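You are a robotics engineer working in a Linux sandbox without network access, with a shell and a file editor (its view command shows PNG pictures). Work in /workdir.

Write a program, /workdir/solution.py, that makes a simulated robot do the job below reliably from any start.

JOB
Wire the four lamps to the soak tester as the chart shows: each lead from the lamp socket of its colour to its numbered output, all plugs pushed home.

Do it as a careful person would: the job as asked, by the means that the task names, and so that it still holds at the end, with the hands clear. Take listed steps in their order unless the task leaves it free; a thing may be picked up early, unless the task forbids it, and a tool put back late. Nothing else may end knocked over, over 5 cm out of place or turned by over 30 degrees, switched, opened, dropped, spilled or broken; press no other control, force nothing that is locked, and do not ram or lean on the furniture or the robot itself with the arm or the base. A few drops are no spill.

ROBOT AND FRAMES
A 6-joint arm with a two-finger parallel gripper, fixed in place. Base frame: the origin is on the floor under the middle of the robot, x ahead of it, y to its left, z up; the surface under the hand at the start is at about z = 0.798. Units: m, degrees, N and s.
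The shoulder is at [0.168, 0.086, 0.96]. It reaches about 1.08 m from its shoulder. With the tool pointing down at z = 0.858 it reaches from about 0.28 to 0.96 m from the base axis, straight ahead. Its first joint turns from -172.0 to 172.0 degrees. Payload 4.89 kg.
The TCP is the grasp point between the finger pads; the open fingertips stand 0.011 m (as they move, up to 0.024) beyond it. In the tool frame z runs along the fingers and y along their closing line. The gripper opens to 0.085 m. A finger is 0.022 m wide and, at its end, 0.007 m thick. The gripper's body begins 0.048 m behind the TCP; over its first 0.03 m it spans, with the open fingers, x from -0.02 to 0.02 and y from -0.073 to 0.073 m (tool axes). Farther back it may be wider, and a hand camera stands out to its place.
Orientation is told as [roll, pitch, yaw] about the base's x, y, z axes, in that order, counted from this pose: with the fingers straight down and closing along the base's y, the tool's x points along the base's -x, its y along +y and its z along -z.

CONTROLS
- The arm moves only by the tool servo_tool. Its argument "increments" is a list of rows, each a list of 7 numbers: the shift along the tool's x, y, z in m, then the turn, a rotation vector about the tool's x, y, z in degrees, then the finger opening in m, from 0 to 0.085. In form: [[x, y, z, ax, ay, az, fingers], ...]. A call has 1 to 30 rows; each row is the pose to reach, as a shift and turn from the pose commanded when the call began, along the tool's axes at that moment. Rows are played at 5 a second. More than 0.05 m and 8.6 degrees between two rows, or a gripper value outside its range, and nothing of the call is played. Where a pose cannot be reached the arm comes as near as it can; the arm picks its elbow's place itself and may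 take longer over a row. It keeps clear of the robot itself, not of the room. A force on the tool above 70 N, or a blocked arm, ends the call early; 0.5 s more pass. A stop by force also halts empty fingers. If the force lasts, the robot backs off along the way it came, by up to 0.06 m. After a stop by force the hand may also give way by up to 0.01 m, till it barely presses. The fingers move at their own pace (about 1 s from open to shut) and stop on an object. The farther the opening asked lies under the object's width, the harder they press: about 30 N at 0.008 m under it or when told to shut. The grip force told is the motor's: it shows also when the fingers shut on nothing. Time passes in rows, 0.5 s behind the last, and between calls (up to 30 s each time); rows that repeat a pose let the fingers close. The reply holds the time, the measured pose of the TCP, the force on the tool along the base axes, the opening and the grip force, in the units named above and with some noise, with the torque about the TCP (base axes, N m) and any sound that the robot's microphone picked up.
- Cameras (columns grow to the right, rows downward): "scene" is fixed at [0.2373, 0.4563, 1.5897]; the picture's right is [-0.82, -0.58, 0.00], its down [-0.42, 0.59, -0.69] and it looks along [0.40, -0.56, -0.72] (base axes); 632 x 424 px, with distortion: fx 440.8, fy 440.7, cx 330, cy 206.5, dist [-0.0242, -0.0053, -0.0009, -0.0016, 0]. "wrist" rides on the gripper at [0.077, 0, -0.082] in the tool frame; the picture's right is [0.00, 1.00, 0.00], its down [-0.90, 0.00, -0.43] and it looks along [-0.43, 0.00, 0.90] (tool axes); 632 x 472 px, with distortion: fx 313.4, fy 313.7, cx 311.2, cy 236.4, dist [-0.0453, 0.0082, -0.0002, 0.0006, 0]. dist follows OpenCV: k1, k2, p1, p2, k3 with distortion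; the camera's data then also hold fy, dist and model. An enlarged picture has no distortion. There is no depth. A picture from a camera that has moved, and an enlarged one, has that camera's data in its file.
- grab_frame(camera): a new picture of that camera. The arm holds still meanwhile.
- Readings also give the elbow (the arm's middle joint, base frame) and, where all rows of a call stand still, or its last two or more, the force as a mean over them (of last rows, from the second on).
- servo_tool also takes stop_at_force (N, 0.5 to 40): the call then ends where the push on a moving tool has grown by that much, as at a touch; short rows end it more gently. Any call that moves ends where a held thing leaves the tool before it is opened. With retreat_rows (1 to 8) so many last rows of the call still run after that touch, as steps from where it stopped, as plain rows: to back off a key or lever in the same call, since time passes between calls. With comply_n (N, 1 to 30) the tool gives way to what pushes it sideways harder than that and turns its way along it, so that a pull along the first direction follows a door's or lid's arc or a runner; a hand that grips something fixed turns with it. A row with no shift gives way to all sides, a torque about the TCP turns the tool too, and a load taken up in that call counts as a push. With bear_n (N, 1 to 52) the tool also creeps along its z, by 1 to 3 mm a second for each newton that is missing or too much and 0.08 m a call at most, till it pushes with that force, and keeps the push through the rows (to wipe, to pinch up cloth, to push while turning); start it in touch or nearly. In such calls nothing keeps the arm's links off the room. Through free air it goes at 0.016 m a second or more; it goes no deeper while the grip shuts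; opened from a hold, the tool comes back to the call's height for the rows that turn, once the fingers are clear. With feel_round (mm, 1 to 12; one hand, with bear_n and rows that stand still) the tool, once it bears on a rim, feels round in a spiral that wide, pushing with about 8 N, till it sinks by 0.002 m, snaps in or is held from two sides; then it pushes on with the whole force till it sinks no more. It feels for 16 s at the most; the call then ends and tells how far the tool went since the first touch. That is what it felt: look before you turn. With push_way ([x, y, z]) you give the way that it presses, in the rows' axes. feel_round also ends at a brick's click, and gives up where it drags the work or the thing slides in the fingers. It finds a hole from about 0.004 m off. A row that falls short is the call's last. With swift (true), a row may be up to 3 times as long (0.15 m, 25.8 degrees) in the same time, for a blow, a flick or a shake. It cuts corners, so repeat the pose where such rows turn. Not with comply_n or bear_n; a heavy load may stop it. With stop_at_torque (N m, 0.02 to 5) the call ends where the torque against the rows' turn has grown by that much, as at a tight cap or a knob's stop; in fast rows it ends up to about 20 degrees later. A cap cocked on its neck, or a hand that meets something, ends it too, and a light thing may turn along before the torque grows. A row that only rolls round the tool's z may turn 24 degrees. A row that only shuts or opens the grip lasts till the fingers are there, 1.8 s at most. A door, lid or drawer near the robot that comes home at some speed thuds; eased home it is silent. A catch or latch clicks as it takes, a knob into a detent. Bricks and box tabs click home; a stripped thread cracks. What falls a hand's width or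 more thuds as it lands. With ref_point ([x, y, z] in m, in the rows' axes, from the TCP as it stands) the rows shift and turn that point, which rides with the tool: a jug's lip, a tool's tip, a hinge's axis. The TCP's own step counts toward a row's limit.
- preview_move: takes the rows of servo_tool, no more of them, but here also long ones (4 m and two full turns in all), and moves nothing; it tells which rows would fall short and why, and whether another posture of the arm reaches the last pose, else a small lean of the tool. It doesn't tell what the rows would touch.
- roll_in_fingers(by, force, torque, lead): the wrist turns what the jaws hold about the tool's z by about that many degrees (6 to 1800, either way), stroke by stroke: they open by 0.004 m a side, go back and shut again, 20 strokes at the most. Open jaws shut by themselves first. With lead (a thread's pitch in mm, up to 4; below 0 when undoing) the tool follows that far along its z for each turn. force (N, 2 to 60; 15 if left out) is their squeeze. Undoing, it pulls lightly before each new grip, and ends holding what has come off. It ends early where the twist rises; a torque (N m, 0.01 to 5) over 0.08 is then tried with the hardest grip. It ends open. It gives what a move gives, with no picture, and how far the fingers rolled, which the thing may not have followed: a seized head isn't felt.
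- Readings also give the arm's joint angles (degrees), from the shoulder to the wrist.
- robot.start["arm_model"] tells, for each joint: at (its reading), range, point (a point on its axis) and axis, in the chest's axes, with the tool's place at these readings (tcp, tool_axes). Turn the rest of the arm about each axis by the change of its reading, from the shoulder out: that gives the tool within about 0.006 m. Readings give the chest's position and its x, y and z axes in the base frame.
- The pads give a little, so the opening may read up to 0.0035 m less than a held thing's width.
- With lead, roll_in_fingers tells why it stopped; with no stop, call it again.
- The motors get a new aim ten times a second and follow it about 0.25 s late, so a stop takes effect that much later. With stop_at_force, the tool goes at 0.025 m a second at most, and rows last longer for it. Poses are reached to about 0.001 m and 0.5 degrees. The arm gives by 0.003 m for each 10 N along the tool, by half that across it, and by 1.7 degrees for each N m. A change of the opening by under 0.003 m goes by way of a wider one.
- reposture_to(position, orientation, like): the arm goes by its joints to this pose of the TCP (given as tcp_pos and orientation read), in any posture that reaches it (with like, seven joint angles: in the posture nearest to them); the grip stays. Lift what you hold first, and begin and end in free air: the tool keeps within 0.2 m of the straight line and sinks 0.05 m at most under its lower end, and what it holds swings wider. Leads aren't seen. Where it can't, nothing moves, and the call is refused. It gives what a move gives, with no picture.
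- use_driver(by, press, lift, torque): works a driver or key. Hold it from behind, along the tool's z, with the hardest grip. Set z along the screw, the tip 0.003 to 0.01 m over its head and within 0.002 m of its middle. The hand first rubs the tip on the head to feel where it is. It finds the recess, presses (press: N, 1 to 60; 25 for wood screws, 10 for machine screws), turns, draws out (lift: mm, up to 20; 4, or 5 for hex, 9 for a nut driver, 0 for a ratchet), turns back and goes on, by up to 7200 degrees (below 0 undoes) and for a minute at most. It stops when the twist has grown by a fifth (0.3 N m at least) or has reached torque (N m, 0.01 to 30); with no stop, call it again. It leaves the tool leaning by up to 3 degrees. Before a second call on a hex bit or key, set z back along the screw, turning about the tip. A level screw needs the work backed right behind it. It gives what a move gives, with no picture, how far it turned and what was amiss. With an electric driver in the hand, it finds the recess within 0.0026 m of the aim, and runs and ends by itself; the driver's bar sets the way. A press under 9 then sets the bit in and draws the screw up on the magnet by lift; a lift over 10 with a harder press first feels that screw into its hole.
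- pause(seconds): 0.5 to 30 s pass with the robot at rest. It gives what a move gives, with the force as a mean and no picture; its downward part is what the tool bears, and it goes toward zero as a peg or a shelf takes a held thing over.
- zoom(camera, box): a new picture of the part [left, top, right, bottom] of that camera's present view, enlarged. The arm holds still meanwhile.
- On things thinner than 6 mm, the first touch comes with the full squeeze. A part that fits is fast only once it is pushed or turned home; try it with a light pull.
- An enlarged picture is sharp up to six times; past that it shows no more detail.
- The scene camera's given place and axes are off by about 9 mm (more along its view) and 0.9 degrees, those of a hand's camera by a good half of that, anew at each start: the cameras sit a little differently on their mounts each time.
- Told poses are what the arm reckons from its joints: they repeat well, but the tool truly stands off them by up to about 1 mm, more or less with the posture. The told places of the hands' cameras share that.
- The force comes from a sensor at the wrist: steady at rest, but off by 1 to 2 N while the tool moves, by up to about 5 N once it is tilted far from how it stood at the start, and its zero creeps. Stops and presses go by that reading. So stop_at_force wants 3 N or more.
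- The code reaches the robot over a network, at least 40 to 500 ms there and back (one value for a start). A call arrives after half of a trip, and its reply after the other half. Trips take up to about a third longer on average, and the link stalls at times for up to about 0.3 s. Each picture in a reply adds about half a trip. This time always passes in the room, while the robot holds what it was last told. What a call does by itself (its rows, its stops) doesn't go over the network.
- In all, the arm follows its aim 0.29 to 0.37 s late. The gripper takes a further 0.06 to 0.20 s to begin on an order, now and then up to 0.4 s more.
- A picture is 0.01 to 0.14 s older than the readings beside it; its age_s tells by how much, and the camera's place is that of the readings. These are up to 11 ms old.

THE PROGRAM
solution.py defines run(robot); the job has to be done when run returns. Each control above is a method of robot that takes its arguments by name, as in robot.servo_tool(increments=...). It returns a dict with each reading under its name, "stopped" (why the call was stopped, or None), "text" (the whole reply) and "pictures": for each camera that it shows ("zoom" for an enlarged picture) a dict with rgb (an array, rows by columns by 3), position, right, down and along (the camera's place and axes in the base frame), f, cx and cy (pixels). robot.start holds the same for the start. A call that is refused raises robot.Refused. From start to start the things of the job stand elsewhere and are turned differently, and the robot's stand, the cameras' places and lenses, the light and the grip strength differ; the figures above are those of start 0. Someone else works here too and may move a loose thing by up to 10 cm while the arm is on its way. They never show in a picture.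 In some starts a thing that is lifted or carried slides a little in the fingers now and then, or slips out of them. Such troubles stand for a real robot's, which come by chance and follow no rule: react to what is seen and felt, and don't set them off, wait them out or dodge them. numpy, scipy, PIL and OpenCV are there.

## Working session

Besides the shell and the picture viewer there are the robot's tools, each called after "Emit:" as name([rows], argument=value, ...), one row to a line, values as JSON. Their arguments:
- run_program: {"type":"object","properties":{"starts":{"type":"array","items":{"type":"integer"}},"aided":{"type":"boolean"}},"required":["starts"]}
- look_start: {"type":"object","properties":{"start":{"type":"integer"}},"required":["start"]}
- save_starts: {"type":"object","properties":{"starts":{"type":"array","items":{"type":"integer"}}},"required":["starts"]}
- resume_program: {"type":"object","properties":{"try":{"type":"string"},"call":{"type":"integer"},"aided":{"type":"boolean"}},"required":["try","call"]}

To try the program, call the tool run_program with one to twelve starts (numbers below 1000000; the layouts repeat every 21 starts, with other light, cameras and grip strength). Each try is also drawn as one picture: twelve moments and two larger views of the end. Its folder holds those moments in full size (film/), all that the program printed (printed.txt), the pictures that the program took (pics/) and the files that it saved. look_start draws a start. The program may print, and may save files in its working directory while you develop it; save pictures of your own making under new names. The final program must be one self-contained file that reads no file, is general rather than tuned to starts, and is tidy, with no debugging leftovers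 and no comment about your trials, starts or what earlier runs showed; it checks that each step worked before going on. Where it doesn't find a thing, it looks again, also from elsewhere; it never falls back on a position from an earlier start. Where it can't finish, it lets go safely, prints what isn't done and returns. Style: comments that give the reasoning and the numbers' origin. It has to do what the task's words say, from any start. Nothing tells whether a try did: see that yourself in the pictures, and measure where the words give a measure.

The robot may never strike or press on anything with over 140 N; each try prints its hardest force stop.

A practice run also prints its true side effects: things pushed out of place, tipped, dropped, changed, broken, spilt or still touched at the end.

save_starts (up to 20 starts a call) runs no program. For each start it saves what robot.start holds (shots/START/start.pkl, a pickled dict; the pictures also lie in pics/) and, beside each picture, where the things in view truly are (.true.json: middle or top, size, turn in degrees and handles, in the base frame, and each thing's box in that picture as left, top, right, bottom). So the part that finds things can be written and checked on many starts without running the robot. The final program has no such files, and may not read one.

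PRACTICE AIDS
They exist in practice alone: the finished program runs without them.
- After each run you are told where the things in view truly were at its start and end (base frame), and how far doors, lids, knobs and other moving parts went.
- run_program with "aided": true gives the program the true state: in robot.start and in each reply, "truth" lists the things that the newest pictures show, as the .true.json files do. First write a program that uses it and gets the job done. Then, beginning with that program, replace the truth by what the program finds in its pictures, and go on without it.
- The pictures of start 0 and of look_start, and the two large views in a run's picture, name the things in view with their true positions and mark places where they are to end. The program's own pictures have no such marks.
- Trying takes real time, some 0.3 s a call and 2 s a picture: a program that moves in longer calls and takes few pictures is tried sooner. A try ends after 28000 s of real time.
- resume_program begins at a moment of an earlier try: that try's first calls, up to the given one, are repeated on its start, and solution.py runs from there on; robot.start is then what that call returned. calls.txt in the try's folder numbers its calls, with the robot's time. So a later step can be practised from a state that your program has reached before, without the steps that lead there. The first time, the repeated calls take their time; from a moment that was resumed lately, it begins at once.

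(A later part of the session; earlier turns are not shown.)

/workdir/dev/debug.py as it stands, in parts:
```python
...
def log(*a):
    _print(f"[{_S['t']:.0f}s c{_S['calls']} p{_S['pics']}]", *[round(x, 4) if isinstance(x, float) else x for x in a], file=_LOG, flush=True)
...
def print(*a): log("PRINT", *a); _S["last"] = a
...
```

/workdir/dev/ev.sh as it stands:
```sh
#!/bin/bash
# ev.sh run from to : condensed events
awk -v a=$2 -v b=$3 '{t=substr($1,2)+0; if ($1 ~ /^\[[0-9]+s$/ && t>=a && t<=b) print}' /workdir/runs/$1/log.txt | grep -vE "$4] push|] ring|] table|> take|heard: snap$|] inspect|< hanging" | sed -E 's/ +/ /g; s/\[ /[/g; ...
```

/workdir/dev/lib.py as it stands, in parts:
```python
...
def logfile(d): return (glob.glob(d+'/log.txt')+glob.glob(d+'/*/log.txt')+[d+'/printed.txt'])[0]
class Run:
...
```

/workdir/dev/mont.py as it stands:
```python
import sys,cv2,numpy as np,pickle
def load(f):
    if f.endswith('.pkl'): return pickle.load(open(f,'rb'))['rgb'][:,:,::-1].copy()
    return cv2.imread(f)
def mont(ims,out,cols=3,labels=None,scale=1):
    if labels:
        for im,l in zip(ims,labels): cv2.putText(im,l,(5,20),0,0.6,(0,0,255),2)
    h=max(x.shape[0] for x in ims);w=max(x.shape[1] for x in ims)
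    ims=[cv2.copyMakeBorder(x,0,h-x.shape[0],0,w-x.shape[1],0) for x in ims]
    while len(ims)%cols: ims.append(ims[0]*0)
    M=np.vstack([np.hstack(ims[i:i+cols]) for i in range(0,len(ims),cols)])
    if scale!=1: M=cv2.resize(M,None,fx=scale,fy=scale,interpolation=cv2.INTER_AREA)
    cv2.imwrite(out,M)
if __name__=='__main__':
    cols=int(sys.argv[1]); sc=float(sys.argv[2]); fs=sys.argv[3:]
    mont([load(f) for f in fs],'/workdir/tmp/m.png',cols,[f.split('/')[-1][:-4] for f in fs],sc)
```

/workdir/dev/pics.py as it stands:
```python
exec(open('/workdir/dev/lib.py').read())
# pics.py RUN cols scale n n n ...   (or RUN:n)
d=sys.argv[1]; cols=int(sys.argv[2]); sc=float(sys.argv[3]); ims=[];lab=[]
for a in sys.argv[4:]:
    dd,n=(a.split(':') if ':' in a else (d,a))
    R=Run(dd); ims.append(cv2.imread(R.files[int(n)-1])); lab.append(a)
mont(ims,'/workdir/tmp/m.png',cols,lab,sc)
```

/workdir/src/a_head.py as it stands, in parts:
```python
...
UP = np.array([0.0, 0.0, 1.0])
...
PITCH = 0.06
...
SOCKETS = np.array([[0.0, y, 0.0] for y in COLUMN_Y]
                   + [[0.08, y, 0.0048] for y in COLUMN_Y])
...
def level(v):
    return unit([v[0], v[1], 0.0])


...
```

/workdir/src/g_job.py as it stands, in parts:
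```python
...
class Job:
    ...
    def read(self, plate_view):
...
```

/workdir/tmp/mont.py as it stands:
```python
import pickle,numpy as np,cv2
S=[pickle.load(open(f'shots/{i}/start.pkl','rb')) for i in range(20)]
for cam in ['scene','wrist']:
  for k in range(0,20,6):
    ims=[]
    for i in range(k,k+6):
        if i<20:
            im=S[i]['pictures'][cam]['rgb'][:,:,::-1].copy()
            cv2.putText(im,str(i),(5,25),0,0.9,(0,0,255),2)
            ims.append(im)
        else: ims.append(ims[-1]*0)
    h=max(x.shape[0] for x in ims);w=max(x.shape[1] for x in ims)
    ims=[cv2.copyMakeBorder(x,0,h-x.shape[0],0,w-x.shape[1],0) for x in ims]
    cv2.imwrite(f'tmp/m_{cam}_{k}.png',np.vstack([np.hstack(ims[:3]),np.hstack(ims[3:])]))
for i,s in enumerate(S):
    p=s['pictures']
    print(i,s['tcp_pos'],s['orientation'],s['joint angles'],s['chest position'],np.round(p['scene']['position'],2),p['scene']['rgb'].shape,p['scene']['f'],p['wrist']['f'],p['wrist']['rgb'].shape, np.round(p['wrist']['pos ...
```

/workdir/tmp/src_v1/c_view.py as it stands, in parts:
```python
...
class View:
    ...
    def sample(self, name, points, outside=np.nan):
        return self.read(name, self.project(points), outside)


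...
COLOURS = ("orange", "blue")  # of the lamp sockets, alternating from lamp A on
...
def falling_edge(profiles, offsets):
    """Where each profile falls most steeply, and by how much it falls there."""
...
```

View /workdir/tmp/m.png

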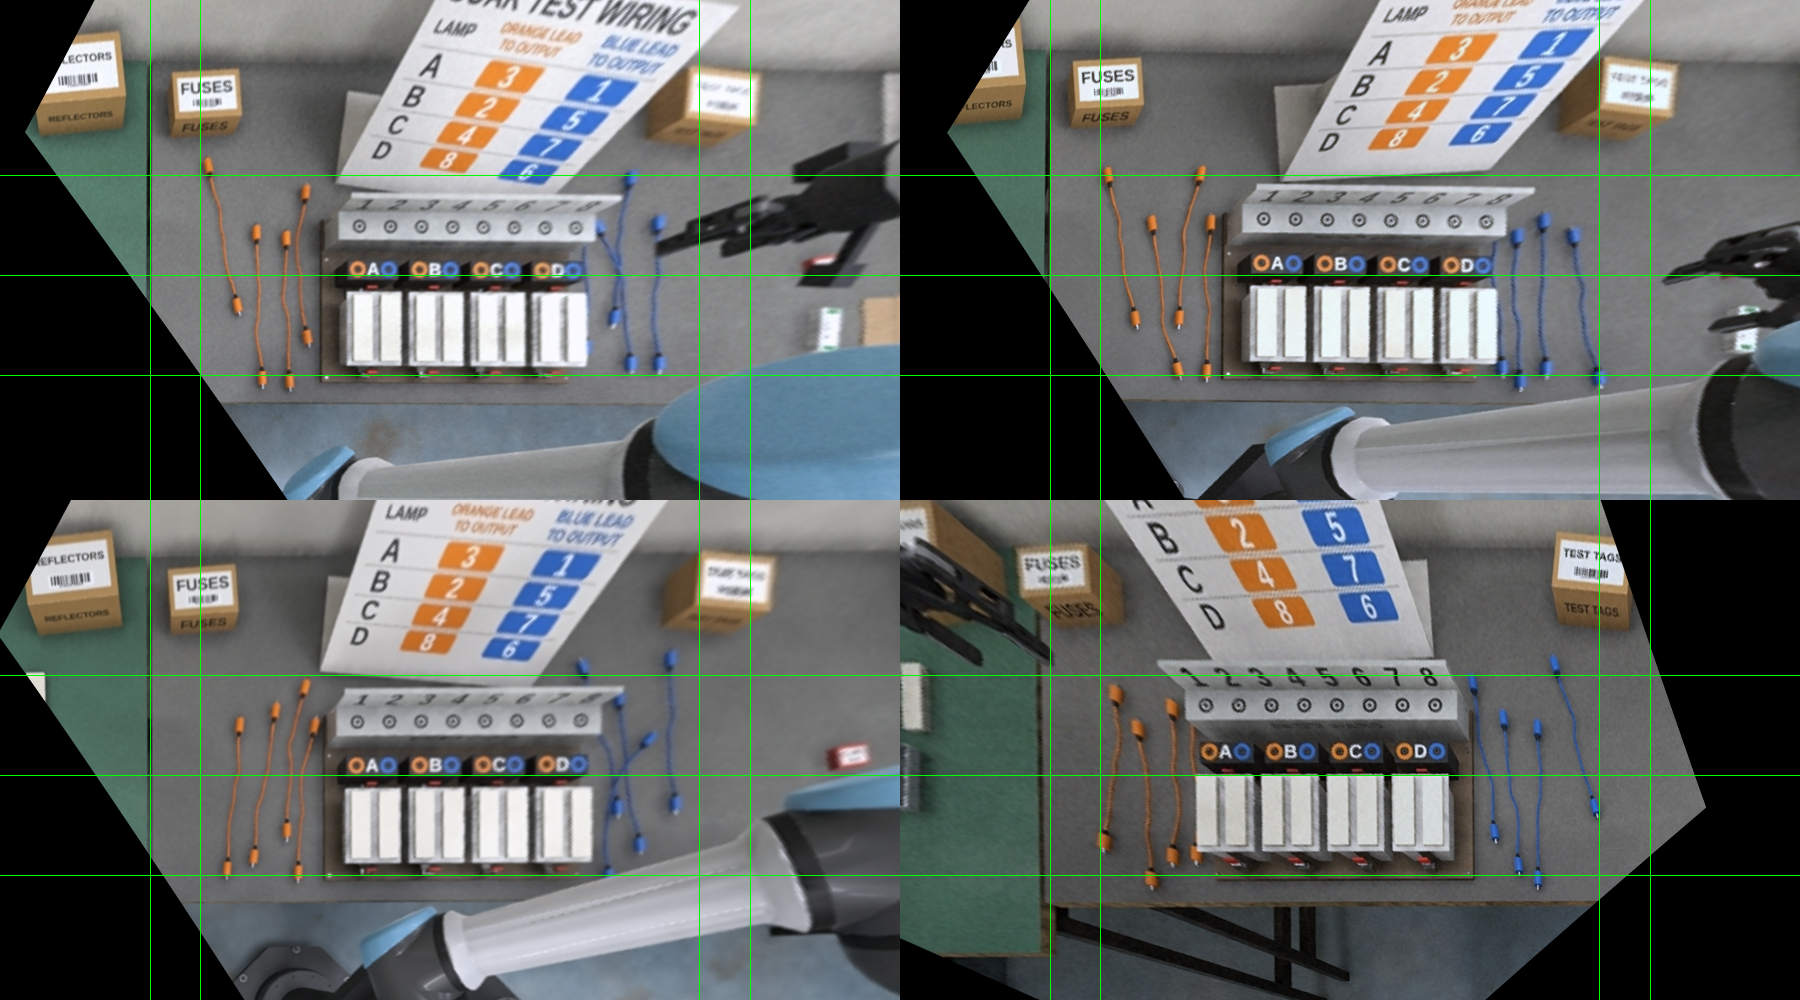

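```bash
cd /workdir && for s in 0 1 3 4 9 10 11 13 15 16 17 19; do echo "== $s"; awk '{t=substr($1,2)+0; if (t<=1800) print}' runs/019_start$s/log.txt | grep -E "PRINT|STOP|REACH" | sed -E 's/ c[0-9]+ p/ p/; s/PRINT //; s/\(the readings.*//' | grep -v "cannot be gripped where" | cut -c1-120 | head -9; done
```

```text
== 0
[368s p33] Output 6: the pin does not find the socket.
[535s p52] Output 6: the plug is not seen between the pads.
[1300s p123] Output 1: a blue lead had to be moved by its cord first.
[1328s p127] Output 1: the fingers shut to 3.1 mm, which is no plug.
[1378s p135] Output 1: the fingers landed on something.
[1401s p139] Output 1: the blue plug is not where it was.
[1424s p143] Output 1: the blue plug is not where it was.
[1711s p169] Output 1: the plug sits badly in the fingers.
== 1
[1386s p136] All eight leads are plugged in as the chart shows.
== 3
[212s p19] STOP stopped in row 1: the force on the tool passed its limit at 70 N 
[212s p19] Output 8: the fingers missed the cord.
[235s p24] Output 8: there is no room for the fingers at the orange plug.
[806s p67] Output 6: the pin does not find the socket.
[926s p79] Output 5: the fingers landed on something.
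[948s p82] Output 5: the fingers landed on something.
[1439s p121] Output 3: the plug sits badly in the fingers.
[1584s p135] Output 3: the fingers shut to 2.8 mm, which is no plug.
[1603s p138] Output 3: there is no room for the fingers at the orange plug.
== 4
[843s p66] Output 4: the plug sits badly in the fingers.
[971s p82] Output 4: there is no room for the fingers at the orange plug.
[991s p85] Output 4: there is no room for the fingers at the orange plug.
[1015s p87] Output 4: the fingers missed the cord.
[1044s p91] Output 4: the fingers missed the cord.
[1375s p127] Output 2: no loose orange lead can be had.
[1491s p149] Output 2: no loose orange lead can be had.
[1608s p171] Output 2: no loose orange lead can be had.
[1723s p193] Output 2: no loose orange lead can be had.
== 9
[172s p17] Output 8: the plug sits badly in the fingers.
[734s p58] Output 6: the blue plug is not where it was.
[774s p65] Output 6: the plug is not seen between the pads.
[1514s p131] All eight leads are plugged in as the chart shows.
== 10
[587s p50] Output 6: there is no room for the fingers at the blue plug.
[842s p72] Output 5: the plug sits badly in the fingers.
[1456s p124] Output 2: no clear way to lift the lead.
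[1511s p132] Output 2: no clear way to lift the lead.
[1565s p140] Output 2: no clear way to lift the lead.
[1620s p148] Output 2: no clear way to lift the lead.
[1673s p156] Output 2: no clear way to lift the lead.
[1727s p164] Output 2: no clear way to lift the lead.
[1781s p172] Output 2: no clear way to lift the lead.
== 11
[174s p17] Output 8: the fingers shut to 32.0 mm, which is no plug.
[304s p28] Output 7: the fingers landed on something.
[338s p32] Output 7: the plug sits badly in the fingers.
[1056s p80] Output 4: the plug sits badly in the fingers.
[1114s p87] STOP stopped in row 4: the force on the tool passed its limit at 70 N 
[1114s p87] Output 4: a move ended early: stopped in row 4: the force on the tool passed its limit at 70 N 
== 13
[338s p28] Output 7: the plug sits badly in the fingers.
[1645s p126] All eight leads are plugged in as the chart shows.
== 15
== 16
[398s p41] Output 6: the way is not clear.
[423s p44] Output 6: the way is not clear.
[447s p47] Output 6: the way is not clear.
[472s p50] Output 6: the way is not clear.
[658s p63] Output 6: the way is not clear.
[681s p66] Output 6: the way is not clear.
[705s p69] Output 6: the way is not clear.
[730s p72] Output 6: the way is not clear.
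[922s p86] REACH ["out of reach, approached as far as the arm can: row 1 (row 1: the arm would meet the robot's body; sh
== 17
[249s p24] Output 7: the fingers landed on something.
[963s p85] REACH ['out of reach, approached as far as the arm can: row 3 (row 3: joint 6 at its end (1 is at the shoulde
[963s p85] Output 2: a move ended early: out of reach.
[980s p87] REACH ['out of reach, approached as far as the arm can: row 3 (row 3: joint 6 at its end (1 is at the shoulde
[980s p87] Output 2: a move ended early: out of reach.
[1031s p94] Output 2: the fingers landed on something.
[1114s p108] Output 2: the fingers landed on something.
[1198s p122] Output 2: the fingers landed on something.
[1282s p136] Output 2: the fingers landed on something.
== 19
[1049s p101] All eight leads are plugged in as the chart shows.
```

```bash
cd /workdir && python3 - <<'EOF'
import re,glob,numpy as np
for s in (0,1,3,4,9,10,11,13,15,16,17,19):
    ls=open(f'runs/019_start{s}/log.txt').read().splitlines(); out=[]
    for i,l in enumerate(ls):
        if '> plug_in' in l and 'held:' in ls[i+1]:
            v=[float(x) for x in re.findall(r'(?:slide|depth|y|tilt) (-?[\d.]+)',ls[i+1])]
            t=int(l[1:l.index('s')])
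            out.append((t,*v))
    a=np.array(out); big=[o for o in out if abs(o[1])>3 or abs(o[2])>3.5 or abs(o[4])>9 or abs(o[3])>2]
    print(s,len(a),'sd',a[:,1:].std(0).round(1),'mean',a[:,1:].mean(0).round(1),big[:7])
EOF
```

```text
0 28 sd [1.3 0.9 0.5 2.8] mean [-0.5  0.5  0.2 -0.6] [(576, 3.9, 0.3, -0.9, 0.2)]
1 25 sd [0.9 0.9 0.2 2.6] mean [-0.6  0.2 -0.1 -1.3] [(554, 3.3, 0.6, 0.0, -5.9)]
3 67 sd [1.  1.  0.2 4.4] mean [-0.7  0.   0.4 -2.4] [(602, 3.8, 5.0, 0.9, 5.4), (754, -3.6, -0.5, 0.4, -18.4), (1437, 0.3, 2.9, 0.8, 13.6), (1720, -6.5, -5.1, 0.1, -26.1)]
4 38 sd [3.9 8.  0.2 6.3] mean [ 0.1 -0.7  0.2 -2.2] [(841, 1.3, 2.1, 0.0, 13.2), (7276, 9.8, -25.1, 0.1, 1.8), (7338, 8.0, -30.3, 0.3, -11.0), (7484, 0.5, -5.2, -0.6, -5.9), (8502, 1.1, 4.0, 0.2, -1.3), (9648, -9.8, 20.4, 0.1, -26.4), (9892, 16.8, -15.7, 0.1, -8.1)]
9 26 sd [0.7 0.8 0.3 3.9] mean [-0.9  0.5  0.5 -1.4] [(766, 1.0, -0.9, 0.5, -14.9)]
10 31 sd [1.  1.4 0.4 3.8] mean [-0.6  0.3  0.8 -0.9] [(840, -3.6, 2.2, -0.2, -0.6), (4184, -0.7, 5.9, 0.9, 16.9)]
11 50 sd [1.  2.4 0.4 3.2] mean [-0.6  0.7 -0.  -0.3] [(336, -2.6, 4.9, 0.8, 5.3), (891, 3.3, 1.1, 0.8, -2.2), (1055, -0.7, 3.6, -0.1, 13.3), (8338, -3.3, 15.7, 0.7, -4.5)]
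13 28 sd [1.5 0.6 0.3 1.2] mean [-0.5  0.3  0.2 -1.3] [(336, -4.4, 2.0, -0.1, -2.2), (751, 5.8, 1.0, -0.5, -1.0)]
15 43 sd [0.7 1.2 0.4 2.2] mean [-0.8  0.1  0.1 -1.7] [(696, -0.8, 2.3, -0.4, 9.8), (2220, -3.3, 3.0, 1.1, -4.5)]
16 48 sd [3.  5.  0.4 3.7] mean [-0.5 -0.3 -1.   0.1] [(2703, -3.5, 3.8, -1.6, 3.7), (5285, 14.7, -32.5, -0.2, 11.9), (5339, 10.3, -4.5, 0.6, 18.1), (10575, -6.3, 9.0, -1.2, 0.2)]
17 58 sd [0.6 0.8 0.2 2.7] mean [-0.3 -0.3  1.  -0.5] []
19 20 sd [1.4 1.  0.4 4.7] mean [-0.2  0.   0.2 -2.3] [(439, 5.0, -0.4, -1.0, -2.4), (969, -2.8, -3.2, -0.4, -21.0)]
```

```bash
cd /workdir && dev/ev.sh 019_start0 310 370 "XXX|" 200; grep -E "push|ring" runs/019_start0/log.txt | awk '{t=substr($1,2)+0; if (t>=330 && t<=370) print}' | head -8; echo; dev/ev.sh 019_start0 500 536 "" 200 | tail -8; echo ---9; dev/ev.sh 019_start9 140 173 "" 200 | tail -8; echo; dev/ev.sh 019_start9 715 775 "" 200 | tail -14
```

```text
[310s c170 p31] > plug_in 13
[312s c172 p32] held: slide -1.4 depth -0.4 y -0.1 tilt -5.5
[314s c174 p33] held: slide 0.1 depth 0.1 y 0.1 tilt -0.3
[368s c207 p33] PRINT Output 6: the pin does not find the socket.
[369s c208 p33] > set_down
[331s c184 p33] push 4.5 [ 0.357 -1.899 -1.754] [-2.36 -0.96  6.88]
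[332s c185 p33] push 7.0 [ 0.592 -1.681 -2.506] [-1.82 -1.06  8.98]
[336s c187 p33] push 4.5 [-0.008  1.802 -0.751] [3.45 4.5  7.49]
[339s c189 p33] push 4.5 [-2.298 -0.078 -1.625] [-1.95  4.8   8.16]
[340s c190 p33] push 7.0 [-1.543 -0.135 -2.577] [-2.64  4.55 10.95]
[344s c192 p33] push 4.5 [-0.435 -0.449  1.495] [-1.55  2.57 13.01]
[347s c194 p33] push 4.5 [-0.104 -1.633 -1.654] [-2.5  -0.46  7.58]
[348s c195 p33] push 7.0 [ 0.123 -1.956 -2.53 ] [-3.34  0.76 10.58]

[514s c291 p49] side (c=[-0.087 -0.086 0.025] pin=[-0.322 0.893 0.314] s=0.45)
[516s c294 p50] side (c=[-0.024 -0.097 0.01] pin=[-0.694 -0.711 -0.11] s=0.55)
[516s c294 p50] > pick Grip(c=[-0.025 -0.097 0.01] pin=[-0.809 -0.582 -0.088] cost=1.7 sl40) 7 .
[523s c298 p51] pick sees (c=[-0.025 -0.099 0.009] pin=[-0.717 -0.678 -0.163] s=0.83) ['c=[0. -0.09 0.013] yaw=26 tilt=3', 'c=[-0.025 -0.1 0.008] yaw=44 tilt=90']
[529s c301 p51] closed 0.016 [-0.12 -1.94 6.1]
[534s c303 p51] SOUND heard: pop
[534s c303 p51] > plug_in 7
[535s c305 p52] PRINT Output 6: the plug is not seen between the pads.
---9
[148s c77 p14] top ['c=[-0.076 -0.203 0.018] yaw=310 tilt=90']
[153s c80 p15] side (c=[-0.076 -0.202 0.018] pin=[-0.622 0.783 0.] s=0.87)
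[153s c80 p15] > pick Grip(c=[-0.076 -0.202 0.018] pin=[-0.622 0.783 0.] cost=0.7 sl40) 6 .
[159s c83 p16] pick sees (c=[-0.076 -0.202 0.018] pin=[-0.634 0.765 -0.11] s=0.73) ['c=[-0.076 -0.203 0.018] yaw=130 tilt=90']
[164s c86 p16] closed 0.0147 [-0.31 0.84 0.43]
[170s c88 p16] > plug_in 6
[172s c90 p17] held: slide -1.2 depth 1.8 y 0.6 tilt 6.8
[172s c90 p17] PRINT Output 8: the plug sits badly in the fingers.

[729s c378 p57] side (c=[-0.093 -0.085 0.022] pin=[-0.551 0.801 -0.234] s=0.70)
[729s c378 p57] > pick Grip(c=[-0.093 -0.085 0.022] pin=[-0.551 0.801 -0.234] cost=0.0 sl40) 7 .
[734s c381 p58] pick sees None ['c=[-0.093 -0.086 0.021] yaw=129 tilt=73']
[734s c381 p58] PRINT Output 6: the blue plug is not where it was.
[744s c388 p59] top ['c=[-0.093 -0.086 0.021] yaw=129 tilt=73']
[749s c391 p60] side (c=[-0.093 -0.084 0.022] pin=[-0.542 0.809 -0.228] s=0.75)
[749s c391 p60] > pick Grip(c=[-0.093 -0.084 0.022] pin=[-0.542 0.809 -0.228] cost=0.0 sl40) 7 .
[755s c394 p61] pick sees (c=[-0.093 -0.085 0.018] pin=[-0.616 0.788 0.] s=0.56) ['c=[-0.093 -0.086 0.021] yaw=129 tilt=73']
[761s c397 p61] closed 0.0147 [-0.34 0.31 -0.74]
[766s c399 p61] > plug_in 7
[768s c401 p62] held: slide 1.0 depth -0.9 y 0.5 tilt -14.9
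[770s c403 p63] held: slide -2.1 depth 1.8 y 0.1 tilt -3.7
[772s c405 p64] held: slide -3.4 depth 2.7 y 0.3 tilt -3.9
[774s c407 p65] PRINT Output 6: the plug is not seen between the pads.
```

```bash
cd /workdir && for a in "3 750 807" "3 905 927" "10 815 843" "11 150 175" "11 285 339" "13 310 339" "17 230 250"; do set -- $a; echo "--- $a"; dev/ev.sh 019_start$1 $2 $3 "> pick|" 190 | tail -10; done
```

```text
--- 3 750 807
[754s c423 p65] > plug_in 7
[756s c425 p66] held: slide -3.6 depth -0.5 y 0.4 tilt -18.4
[758s c427 p67] held: slide 0.5 depth -0.6 y 0.7 tilt 1.6
[806s c457 p67] PRINT Output 6: the pin does not find the socket.
--- 3 905 927
[911s c517 p77] top ['c=[-0.108 -0.078 0.018] yaw=174 tilt=90']
[916s c520 p78] side (c=[-0.108 -0.077 0.019] pin=[-0.984 0.157 0.083] s=0.61)
[922s c523 p79] pick sees (c=[-0.109 -0.077 0.014] pin=[-0.995 0.102 -0.018] s=0.75) ['c=[-0.108 -0.078 0.018] yaw=174 tilt=90']
[926s c525 p79] PRINT Output 5: the fingers landed on something.
--- 10 815 843
[819s c449 p69] top []
[824s c452 p70] side (c=[-0.118 -0.058 0.018] pin=[-0.945 0.326 0.017] s=0.69)
[830s c455 p71] pick sees (c=[-0.122 -0.056 0.015] pin=[-0.948 0.318 -0.] s=0.57) ['c=[-0.119 -0.057 0.02] yaw=161 tilt=90']
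[836s c458 p71] closed 0.0148 [-0.55 0.09 2.41]
[840s c460 p71] > plug_in 3
[842s c462 p72] held: slide -3.6 depth 2.2 y -0.2 tilt -0.6
[842s c462 p72] PRINT Output 5: the plug sits badly in the fingers.
--- 11 150 175
[151s c75 p14] top ['c=[-0.088 -0.205 0.019] yaw=317 tilt=90']
[156s c78 p15] side (c=[-0.088 -0.205 0.018] pin=[-0.72 0.694 0.023] s=0.82)
[163s c81 p16] pick sees (c=[-0.09 -0.203 0.014] pin=[-0.733 0.664 0.144] s=0.77) ['c=[-0.088 -0.205 0.019] yaw=137 tilt=90']
[167s c84 p17] pick sees (c=[-0.091 -0.204 0.014] pin=[-0.718 0.68 0.147] s=0.75) ['c=[-0.088 -0.205 0.019] yaw=137 tilt=90']
[174s c87 p17] closed 0.032 [2.47 -6.28 3.82]
[174s c87 p17] PRINT Output 8: the fingers shut to 32.0 mm, which is no plug.
--- 11 285 339
[293s c147 p27] side (c=[-0.107 -0.197 0.018] pin=[-0.913 0.406 -0.047] s=0.77)
[300s c150 p28] pick sees (c=[-0.11 -0.196 0.014] pin=[-0.89 0.454 -0.039] s=0.52) []
[304s c152 p28] PRINT Output 7: the fingers landed on something.
[313s c159 p29] top []
[318s c162 p30] side (c=[-0.108 -0.197 0.018] pin=[-0.853 0.516 0.079] s=0.61)
[325s c165 p31] pick sees (c=[-0.111 -0.196 0.015] pin=[-0.891 0.453 -0.005] s=0.75) []
[331s c168 p31] closed 0.0147 [-0.2 -0.37 -0.48]
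[336s c170 p31] > plug_in 5
[338s c172 p32] held: slide -2.6 depth 4.9 y 0.8 tilt 5.3
[338s c172 p32] PRINT Output 7: the plug sits badly in the fingers.
--- 13 310 339
[313s c158 p25] top ['c=[-0.105 -0.179 0.019] yaw=326 tilt=90']
[319s c161 p26] side (c=[-0.104 -0.179 0.017] pin=[-0.844 0.537 -0.011] s=0.78)
[325s c164 p27] pick sees (c=[-0.108 -0.176 0.015] pin=[-0.828 0.561 -0.001] s=0.54) ['c=[-0.105 -0.179 0.019] yaw=146 tilt=90']
[331s c167 p27] closed 0.0149 [0.1 -0.08 0.97]
[336s c169 p27] > plug_in 5
[338s c171 p28] held: slide -4.4 depth 2.0 y -0.1 tilt -2.2
[338s c171 p28] PRINT Output 7: the plug sits badly in the fingers.
--- 17 230 250
[234s c125 p22] top ['c=[0.171 -0.259 -0.047] yaw=188 tilt=90', 'c=[-0.118 -0.195 0.019] yaw=157 tilt=90']
[239s c128 p23] side (c=[-0.117 -0.194 0.018] pin=[-0.936 0.352 -0.021] s=0.77)
[245s c131 p24] pick sees (c=[-0.118 -0.194 0.018] pin=[-0.912 0.401 0.083] s=0.65) ['c=[-0.118 -0.195 0.019] yaw=157 tilt=90']
[249s c133 p24] PRINT Output 7: the fingers landed on something.
```

```bash
cd /workdir && python3 - <<'EOF'
import re,glob,numpy as np
from collections import Counter
ev=[]
for s in (0,1,3,4,9,10,11,13,15,16,17,19):
    ls=open(f'runs/019_start{s}/log.txt').read().splitlines(); cur=None
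    for l in ls:
        if '> plug_in' in l: cur=[s,l[1:l.index('s')],l.split()[-1],[]]; ev.append(cur)
        m=re.search(r'push ([\d.]+) \[([^\]]*)\] \[([^\]]*)\]',l)
        if m and cur: cur[3].append((float(m[1]),[float(x) for x in m[2].split()],[float(x) for x in m[3].split()]))
        if 'heard: snap' in l and cur: cur[3].append('snap')
first=np.array([-e[3][0][1][2] for e in ev if e[3] and e[3][0]!='snap' and sum(1 for p in e[3] if p!='snap' and p[0]==4.5)==1 and 'snap' in e[3]])
print(len(first),np.percentile(first,[0,1,5,25,50,75,95,100]))
seat=np.array([-e[3][-1][1][2] for e in ev if e[3] and 'snap' in e[3] and e[3][-1]!='snap']); print('seated',np.percentile(seat,[0,1,5,25,50,75,95,100]))
print(Counter(next((e[3][i+1][0] for i,p in enumerate(e[3][:-1]) if p=='snap'),None) for e in ev if e[3]))
for e in ev:
    n=sum(1 for p in e[3] if p!='snap' and p[0]==4.5)
    if n>1 or (e[3] and 'snap' not in e[3]):
        print(e[:3],' '.join('SNAP' if p=='snap' else f"{'| ' if p[0]==4.5 else ''}{p[0]:.0f}:{-p[1][2]:.1f}/{p[2][2]:.0f}N" for p in e[3])[:330])
EOF
```

```text
394 [1.136   1.23864 1.7079  2.25475 2.5395  2.90125 4.03475 8.497  ]
seated [ 7.742    8.64652  8.9097   9.238    9.478    9.7175  10.254   12.568  ]
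Counter({15.5: 414, None: 14, 4.5: 8, 19.0: 1})
[0, '310', '13'] | 4:1.7/7N 7:2.8/9N | 4:2.1/8N 7:2.5/10N | 4:-0.0/9N | 4:1.8/7N 7:2.5/9N | 4:0.8/7N | 4:1.6/8N 7:2.6/11N | 4:-1.5/13N | 4:1.7/8N 7:2.5/11N | 4:-0.2/10N | 4:-0.4/11N | 4:1.6/7N 7:2.6/10N | 4:1.4/9N 7:2.2/11N | 4:-1.0/13N
[3, '754', '7'] | 4:1.9/6N 7:2.9/10N | 4:-0.9/13N | 4:1.8/6N 7:2.8/11N | 4:2.1/6N 7:2.5/9N | 4:-0.7/13N | 4:-1.0/13N | 4:-1.0/13N | 4:1.7/7N 7:2.7/11N | 4:-0.8/13N | 4:-0.6/13N | 4:-0.7/12N | 4:-1.0/13N | 4:-0.5/12N
[3, '3639', '8'] | 4:0.6/4N | 4:2.8/1N SNAP 16:9.8/9N 10:9.9/-0N
[3, '4202', '8'] | 4:1.0/3N 7:2.0/7N | 4:2.2/0N 7:3.4/3N SNAP 16:9.5/8N 10:9.6/-1N
[4, '4034', '8'] | 4:3.7/29N 16:12.6/32N 19:12.6/43N 22:12.5/50N
[4, '7108', '0'] | 4:5.5/21N 16:12.9/29N 19:12.9/38N 22:12.9/46N
[4, '7185', '10'] | 4:4.6/23N 16:11.2/31N 19:11.2/41N 22:11.3/46N
[9, '1246', '9'] | 4:0.9/6N | 4:1.8/5N 7:3.3/7N SNAP 16:9.0/13N 10:9.1/3N
[9, '1423', '8'] | 4:0.5/7N | 4:2.1/4N 7:3.5/6N SNAP 16:9.3/13N 10:9.2/2N
[10, '5157', '9'] | 4:1.0/8N 7:4.0/10N 16:6.8/20N 19:7.5/27N 22:7.7/32N
[11, '8525', '9'] | 4:1.1/14N 7:1.4/18N | 4:4.2/7N SNAP 16:10.1/18N 10:10.1/10N
[11, '8722', '2'] | 4:4.2/7N 16:9.7/19N 19:10.7/25N 22:11.2/30N
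[16, '1562', '10'] | 4:1.9/4N 7:3.0/7N | 4:1.7/3N 7:3.1/6N SNAP 16:9.4/11N 10:9.4/2N
[16, '1811', '10'] | 4:1.8/4N 7:2.6/6N | 4:2.0/4N 7:2.8/7N | 4:0.7/7N | 4:0.6/6N | 4:1.7/4N 7:3.2/6N SNAP 16:9.3/12N 10:9.3/1N
[16, '1906', '10'] | 4:2.0/4N 7:3.0/6N | 4:1.6/4N 7:1.8/7N | 4:0.8/5N | 4:1.2/4N 7:1.5/9N | 4:1.4/3N 7:2.6/5N | 4:0.8/4N | 4:0.7/4N | 4:0.6/4N | 4:1.0/4N | 4:1.7/2N 7:3.0/5N | 4:0.8/4N | 4:0.9/3N | 4:0.5/4N
[16, '2004', '10'] | 4:1.5/3N 7:2.9/5N | 4:1.5/1N 7:2.9/5N | 4:0.8/3N | 4:1.1/3N 7:1.2/8N | 4:1.7/2N 7:3.1/5N SNAP 16:9.1/11N 10:9.1/1N
[16, '2057', '0'] | 4:0.9/1N | 4:0.8/1N | 4:1.1/0N 7:2.8/3N | 4:0.4/3N | 4:1.0/1N 7:2.7/3N | 4:0.2/3N | 4:0.4/2N | 4:0.1/2N | 4:1.0/1N | 4:0.4/3N | 4:0.4/2N | 4:0.2/3N | 4:0.2/3N
[16, '2155', '10'] | 4:1.3/3N 7:2.9/5N | 4:1.5/2N 7:2.9/5N | 4:0.8/5N | 4:0.8/5N | 4:1.5/3N 7:3.0/6N SNAP 16:9.3/10N 10:9.3/-1N
[16, '2280', '10'] | 4:1.6/4N 7:2.6/7N | 4:0.6/4N | 4:0.8/5N | 4:0.3/6N | 4:1.6/4N 7:2.8/6N | 4:0.6/5N | 4:0.3/6N | 4:0.7/6N | 4:1.0/4N | 4:1.0/4N | 4:0.6/6N | 4:0.3/6N | 4:0.2/7N
[16, '2476', '10'] | 4:1.7/4N 7:2.8/7N | 4:2.0/4N 7:2.8/7N | 4:0.6/7N | 4:0.8/6N | 4:1.3/4N 7:3.4/6N SNAP 16:9.1/11N 10:9.1/1N
[16, '2544', '9'] | 4:1.8/4N 7:2.7/6N | 4:1.5/5N 7:3.6/6N SNAP 16:9.1/13N 10:9.0/2N
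[16, '2664', '8'] | 4:1.2/4N 7:2.9/7N | 4:1.7/3N 7:3.0/7N SNAP 16:9.4/12N 10:9.4/0N
[16, '2757', '8'] | 4:1.4/4N 7:2.8/6N | 4:1.4/3N 7:2.9/6N | 4:0.6/5N | 4:0.9/4N | 4:1.7/3N 7:3.0/5N | 4:0.5/5N | 4:0.3/5N | 4:0.8/5N | 4:1.3/4N 7:2.0/9N | 4:0.3/5N | 4:0.7/6N | 4:0.6/5N | 4:0.2/6N
[16, '2937', '9'] | 4:1.8/4N 7:2.8/7N | 4:1.4/5N 7:3.5/6N SNAP 16:9.0/13N 10:9.1/2N
[16, '3120', '8'] | 4:1.7/3N 7:2.9/7N | 4:1.0/6N 7:1.6/9N | 4:1.6/4N 7:3.6/7N SNAP 16:9.7/12N 10:9.7/3N
[16, '5123', '0'] | 4:0.7/24N | 4:0.6/24N | 4:0.8/23N | 4:1.0/24N 7:1.9/28N | 4:2.0/21N 7:2.0/26N | 4:2.4/21N 7:3.3/24N 16:10.4/28N 19:12.6/31N 22:12.6/39N
[17, '6737', '8'] | 4:1.4/1N 7:2.8/4N | 4:0.5/2N | 4:1.0/2N 7:1.3/6N | 4:0.4/2N | 4:1.9/0N 7:2.7/3N | 4:0.3/3N | 4:0.4/3N | 4:0.2/4N | 4:1.8/1N 7:2.8/3N | 4:0.4/2N | 4:0.5/3N | 4:0.1/3N | 4:0.3/4N
[17, '6844', '8'] | 4:1.7/1N 7:2.9/5N | 4:1.3/2N 7:1.7/6N | 4:1.0/2N 7:1.6/6N | 4:0.5/3N | 4:1.9/1N 7:2.8/4N | 4:0.5/2N | 4:0.3/3N | 4:0.3/4N | 4:1.4/1N 7:3.2/3N SNAP 16:9.3/9N 10:9.3/-1N
[17, '6919', '1'] | 4:-0.4/6N | 4:-1.0/7N | 4:1.7/2N 7:2.8/4N | 4:-0.5/6N | 4:-0.4/5N | 4:-0.8/7N | 4:2.1/1N 7:2.9/4N | 4:-0.9/7N | 4:0.5/4N | 4:-0.8/5N | 4:1.6/1N 7:2.8/4N | 4:-0.5/5N | 4:-0.4/5N
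[17, '7036', '8'] | 4:0.8/3N | 4:0.5/2N | 4:1.3/1N 7:3.6/5N SNAP 16:9.2/8N 10:9.2/0N
[17, '7107', '8'] | 4:0.6/4N | 4:0.0/3N | 4:0.7/3N | 4:0.2/5N | 4:1.4/1N 7:3.2/4N SNAP 16:9.2/8N 10:9.2/-1N
[17, '7185', '8'] | 4:0.6/3N | 4:0.3/4N | 4:1.2/1N 7:1.4/6N | 4:0.4/3N | 4:1.6/1N 7:3.2/3N SNAP 16:9.5/9N 10:9.5/-1N
[17, '7460', '8'] | 4:1.8/0N 7:2.9/3N | 4:1.3/1N 7:1.5/6N | 4:1.1/1N 7:1.4/6N | 4:0.7/3N | 4:1.4/-1N 7:2.9/2N | 4:0.6/2N | 4:0.6/2N | 4:0.5/2N | 4:1.4/-0N 7:3.4/2N SNAP 16:9.6/7N 10:9.6/-2N
[17, '7559', '8'] | 4:1.9/0N 7:2.9/3N | 4:1.1/1N 7:1.6/5N | 4:0.9/2N | 4:0.5/2N | 4:1.8/-0N 7:4.0/3N SNAP 16:9.7/8N 10:9.7/-3N
[17, '7705', '8'] | 4:2.0/1N 7:2.7/3N | 4:1.4/1N 7:3.3/2N SNAP 16:8.8/9N 10:8.8/-1N
```

```bash
cd /workdir && for s in 0 1 9 13 15 19; do echo == $s; grep -E "\] inspect" runs/019_start$s/log.txt | grep -v "set()" | tail -14 | sed -E 's/\[[0-9]+s c[0-9]+ //; s/inspect //' | tr '\n' ';'; echo; done
```

```text
== 0
p187] 0 45 0.18 {0};p189] 0 45 -0.06 {12};p190] 0 45 -0.18 {7};p191] -30 40 0.18 {0};p192] -30 40 -0.06 {12};p194] 30 40 0.18 {0};p196] 0 28 0.18 {0};p197] -60 45 0.18 {0};p198] 60 45 0.18 {0};
== 1
p122] 0 45 0.18 {0, 9};p123] 0 45 0.06 {2, 3};p124] 0 45 -0.06 {12};p125] 0 45 -0.18 {7, 15};p126] -30 40 0.18 {0};p127] -30 40 0.06 {2, 3};p130] 30 40 0.18 {0};p131] 30 40 0.06 {2, 3};p132] 0 28 0.18 {0};p133] 0 28 0.06 {2, 3};p134] -60 45 0.18 {0};
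== 9
p125] 0 45 0.06 {10};p126] 0 45 -0.06 {12};p127] 0 45 -0.18 {6, 15};p130] -30 40 -0.18 {6};
== 13
p121] 0 45 0.06 {10};p122] 0 45 -0.06 {12};p123] 0 45 -0.18 {15};
== 15
p140] 0 45 0.18 {9};p141] 0 45 0.06 {3};p143] 0 45 -0.18 {15};p194] 0 45 0.06 {10, 3};p196] 0 45 -0.18 {15};
== 19
p91] 0 45 0.18 {1};p94] 0 45 -0.18 {15};p95] -30 40 0.18 {1};p97] 30 40 0.18 {1};p98] 0 28 0.18 {1};p99] -60 45 0.18 {1};p100] 60 45 0.18 {1};
```

```bash
cd /workdir && python3 dev/pics.py 019_start0 3 1 187 191 194 019_start19:91 019_start19:95 019_start19:97
```

```text
(no output)
```

View /workdir/tmp/m.png

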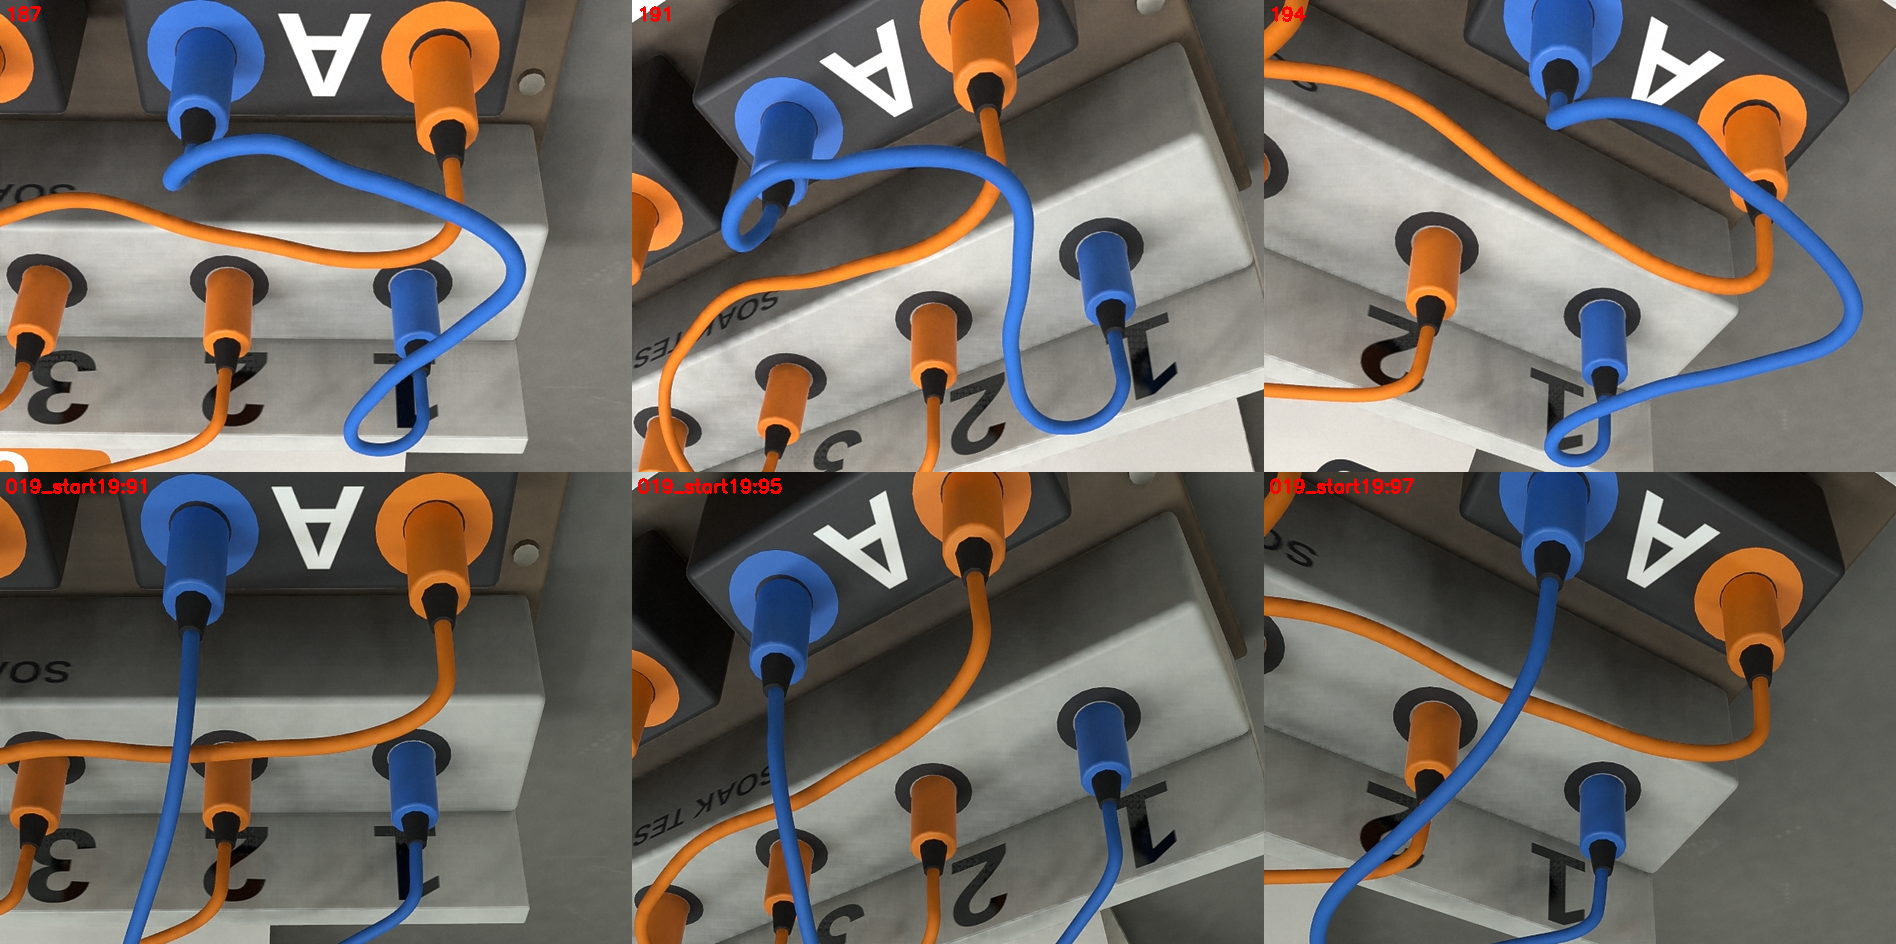

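```bash
cd /workdir && cat > tmp/b7.py <<'EOF'
exec(open('dev/lib.py').read())
np.set_printoptions(precision=1,suppress=True,linewidth=200)
W={10:0, 8:1, 9:2, 12:3, 11:4, 14:5, 15:6, 13:7}
def height(view,colour,mouth):
    near=level(view.p-mouth); side=np.cross(UP,near); zs=np.linspace(.020,.036,81)
    pts=np.array([[mouth+.00475*(near*np.cos(a)+side*np.sin(a))+z*UP for z in zs] for a in (-.4,0,.4)])
    pr=view.sample(colour,pts,0).mean(0); e,f=falling_edge(pr,zs)
    return e*1e3 if f>.15 else np.nan
for st in (0,1,9,13,15,19):
    r=Run(f'019_start{st}'); H={s:[] for s in range(16)}
    ls=[l for l in open(logfile(r.d)) if '] inspect' in l]
    last=[i for i,l in enumerate(ls) if ' 0 45 0.18' in l][-1]
    for l in ls[last:]:
        p=int(re.search(r' p(\d+)\]',l)[1]); y=float(l.split()[6]); v=r.p(p)
        for s in range(16):
            if abs(SOCKETS[s,1]-y)<PITCH: H[s].append(height(v,COLOURS[W.get(s,s)%2],r.fx.sockets[s]))
    print(st,' '.join(f'{s}:{np.array(h)}' for s,h in H.items()))
EOF
python3 tmp/b7.py; grep -n -A12 "> plug_in 0$" runs/019_start0/log.txt | cut -c1-120 | head -60; grep -A10 "> plug_in 1$" runs/019_start19/log.txt | cut -c1-120
```

```text
0 0:[31.3 31.1 30.  26.7 29.5 30. ] 1:[27.3 31.5 27.7  nan 27.6 27. ] 2:[27.1] 3:[26.1] 4:[27.8 28.3 28.2] 5:[25.  26.  32.9] 6:[27.6 28. ] 7:[28.  27.4] 8:[27.6 27.1 28.1 28.1 27.1 27.9] 9:[27.6 27.3 28.1 28.  27.4 28.1] 10:[26.1] 11:[27.9] 12:[28.4 28.7 28. ] 13:[27.4 27.3 28.1] 14:[25.9 26.2] 15:[28.2 28.8]
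1 0:[29.3 30.4 28.4 31.4 28.8 27.2] 1:[27.6 27.8 28.  28.9 27.2 27.6] 2:[28.5 28.1 29.2 30.8 26.8] 3:[28.7 28.7 29.5 30.8 27.9] 4:[27.3 28.6] 5:[25.8 27.3] 6:[26.5 27. ] 7:[28.3 28.3] 8:[28.1 28.  28.3 28.9 27.2 28.2] 9:[28.2 27.9 33.5 28.4 27.2 29.3] 10:[27.9  nan 28.3 28.6 28.2] 11:[28.1 28.1 28.8 28.9 28. ] 12:[27.2 27.7] 13:[27.2  nan] 14:[27.2 26.8] 15:[27.2 27.4]
9 0:[26.4] 1:[27.1] 2:[26.8 26.5] 3:[27.1 27.4] 4:[27.1 27.9] 5:[26.5 27.2] 6:[28.1 29.  28.1] 7:[27.4 27.6 28.7] 8:[27.5] 9:[27.2] 10:[27.4 27.3] 11:[27.4 27.2] 12:[27.4 27.5] 13:[27.8 28.2] 14:[27.3 27.5 28. ] 15:[ nan 27.8 28.1]
13 0:[27.] 1:[27.6] 2:[27.9 28.4] 3:[27.5 27.7] 4:[28.2 29. ] 5:[27.4 27.6] 6:[26.7 26.4] 7:[27.4 27.2] 8:[27.7] 9:[27.4] 10:[29.2 27.7] 11:[28.1 28.2] 12:[27.3 27.3] 13:[27.4 27.2] 14:[27.9 27.8] 15:[27.1 27.7]
15 0:[26.7] 1:[27.9] 2:[26.6 26.1] 3:[28.5 28.2] 4:[26.6] 5:[25.5] 6:[27.7 27.7] 7:[26.6 26.1] 8:[27.] 9:[27.2] 10:[29.1 27.9] 11:[27.4 27.7] 12:[27.2] 13:[27.] 14:[27.9 27.2] 15:[ nan 32.4]
19 0:[27.9 28.7 27.7 29.3 27.7 26.7] 1:[30.  29.7 30.4 33.7 28.3 27.2] 2:[26.6] 3:[26.3] 4:[27.4] 5:[25.6] 6:[27.  27.2] 7:[27.  26.7] 8:[27.1 27.4 27.2 27.6 27.4 26.7] 9:[26.7 26.7 27.2 26.9 26.7 26.9] 10:[27.5] 11:[27.3] 12:[27.1] 13:[27.1] 14:[27.1 27. ] 15:[27.1 27.3]
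318:[1107s c629 p105] > plug_in 0
319-[1109s c631 p106] held: slide 2.0 depth -0.5 y 0.7 tilt -1.8
320-[1109s c631 p106] ring [-0.179 -0.1  ]
321-[1113s c633 p106] push 4.5 [-0.823  0.132 -3.072] [-2.93  3.39  3.79]
322-[1115s c634 p106] SOUND heard: snap
323-[1115s c634 p106] push 15.5 [-0.299  0.016 -9.596] [-3.07  4.02 14.93]
324-[1116s c635 p106] push 10.5 [-0.352  0.032 -9.643] [-2.56  3.7   4.24]
325-[1120s c638 p106] > wire 9
326-[1125s c641 p107] table [('Plug(c=[-0.055  0.427 -0.049] pin=[-0.979 -0.205  0.   ] s=0.00)', 0.0), ('Plug(c=[ 0.229
327-[1125s c641 p107] > pick Grip(c=[-0.055  0.427 -0.049] pin=[-0.979 -0.205  0.   ] cost=0.0 held=[-3.129 -0.    22.50
328-[1130s c644 p108] pick sees Plug(c=[-0.056  0.426 -0.049] pin=[-0.978 -0.208  0.   ] s=0.98) []
329-[1130s c644 p108] > take Grip(c=[-0.056  0.426 -0.049] pin=[-0.978 -0.208  0.   ] cost=0.0 held=[-3.129 -0.    22.50
330-[1136s c647 p108] closed 0.015 [0.41 0.26 4.16]
--
558:[1997s c1153 p198] > plug_in 0
559-[1999s c1155 p199] held: slide -1.6 depth 1.4 y -0.5 tilt 7.2
560-[2001s c1157 p200] held: slide -0.4 depth -1.1 y 0.4 tilt -4.3
561-[2003s c1159 p201] held: slide -0.3 depth -0.4 y 0.4 tilt -1.3
562-[2003s c1159 p201] ring [ 0.282 -0.143]
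563-[2007s c1161 p201] push 4.5 [-0.26   0.399 -3.456] [-2.54  3.28  4.1 ]
564-[2009s c1162 p201] SOUND heard: snap
565-[2009s c1162 p201] push 15.5 [ 0.272 -0.003 -9.424] [-1.98  3.8  16.91]
566-[2010s c1163 p201] push 10.5 [ 0.202 -0.036 -9.524] [-0.2   1.38  4.15]
567-[2017s c1168 p201] PRINT All eight leads are plugged in as the chart shows.
568-[2017s c1168 p201] END real 3053
[969s c526 p88] > plug_in 1
[971s c528 p89] held: slide -2.8 depth -3.2 y -0.4 tilt -21.0
[974s c530 p90] held: slide -0.8 depth 0.6 y -0.1 tilt -0.2
[974s c530 p90] ring [-0.6   -0.533]
[978s c532 p90] push 4.5 [-1.17   0.32  -2.295] [-4.   -3.71  5.19]
[979s c533 p90] push 7.0 [-0.729  0.121 -3.16 ] [-4.47 -3.58  8.22]
[981s c534 p90] SOUND heard: snap
[981s c534 p90] push 15.5 [-0.349 -0.079 -7.687] [-5.73 -2.99 17.77]
[983s c535 p90] push 10.5 [-0.359 -0.079 -7.742] [-4.07 -3.95  6.83]
[987s c538 p90] > inspect
[990s c541 p91] inspect 0 45 0.18 {1}
--
[1033s c574 p100] > plug_in 1
[1035s c576 p101] held: slide -0.7 depth -0.2 y -0.4 tilt 2.0
[1035s c576 p101] ring [-0.776 -0.535]
[1038s c578 p101] push 4.5 [-0.232 -0.069 -2.903] [-3.66 -4.65  2.33]
[1040s c579 p101] SOUND heard: snap
[1040s c579 p101] push 15.5 [ 0.023 -0.174 -9.989] [-3.05 -5.26 10.97]
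[1042s c580 p101] push 10.5 [ -0.102  -0.137 -10.042] [-1.67 -6.05  1.24]
[1049s c585 p101] PRINT All eight leads are plugged in as the chart shows.
[1049s c585 p101] END real 1602
```

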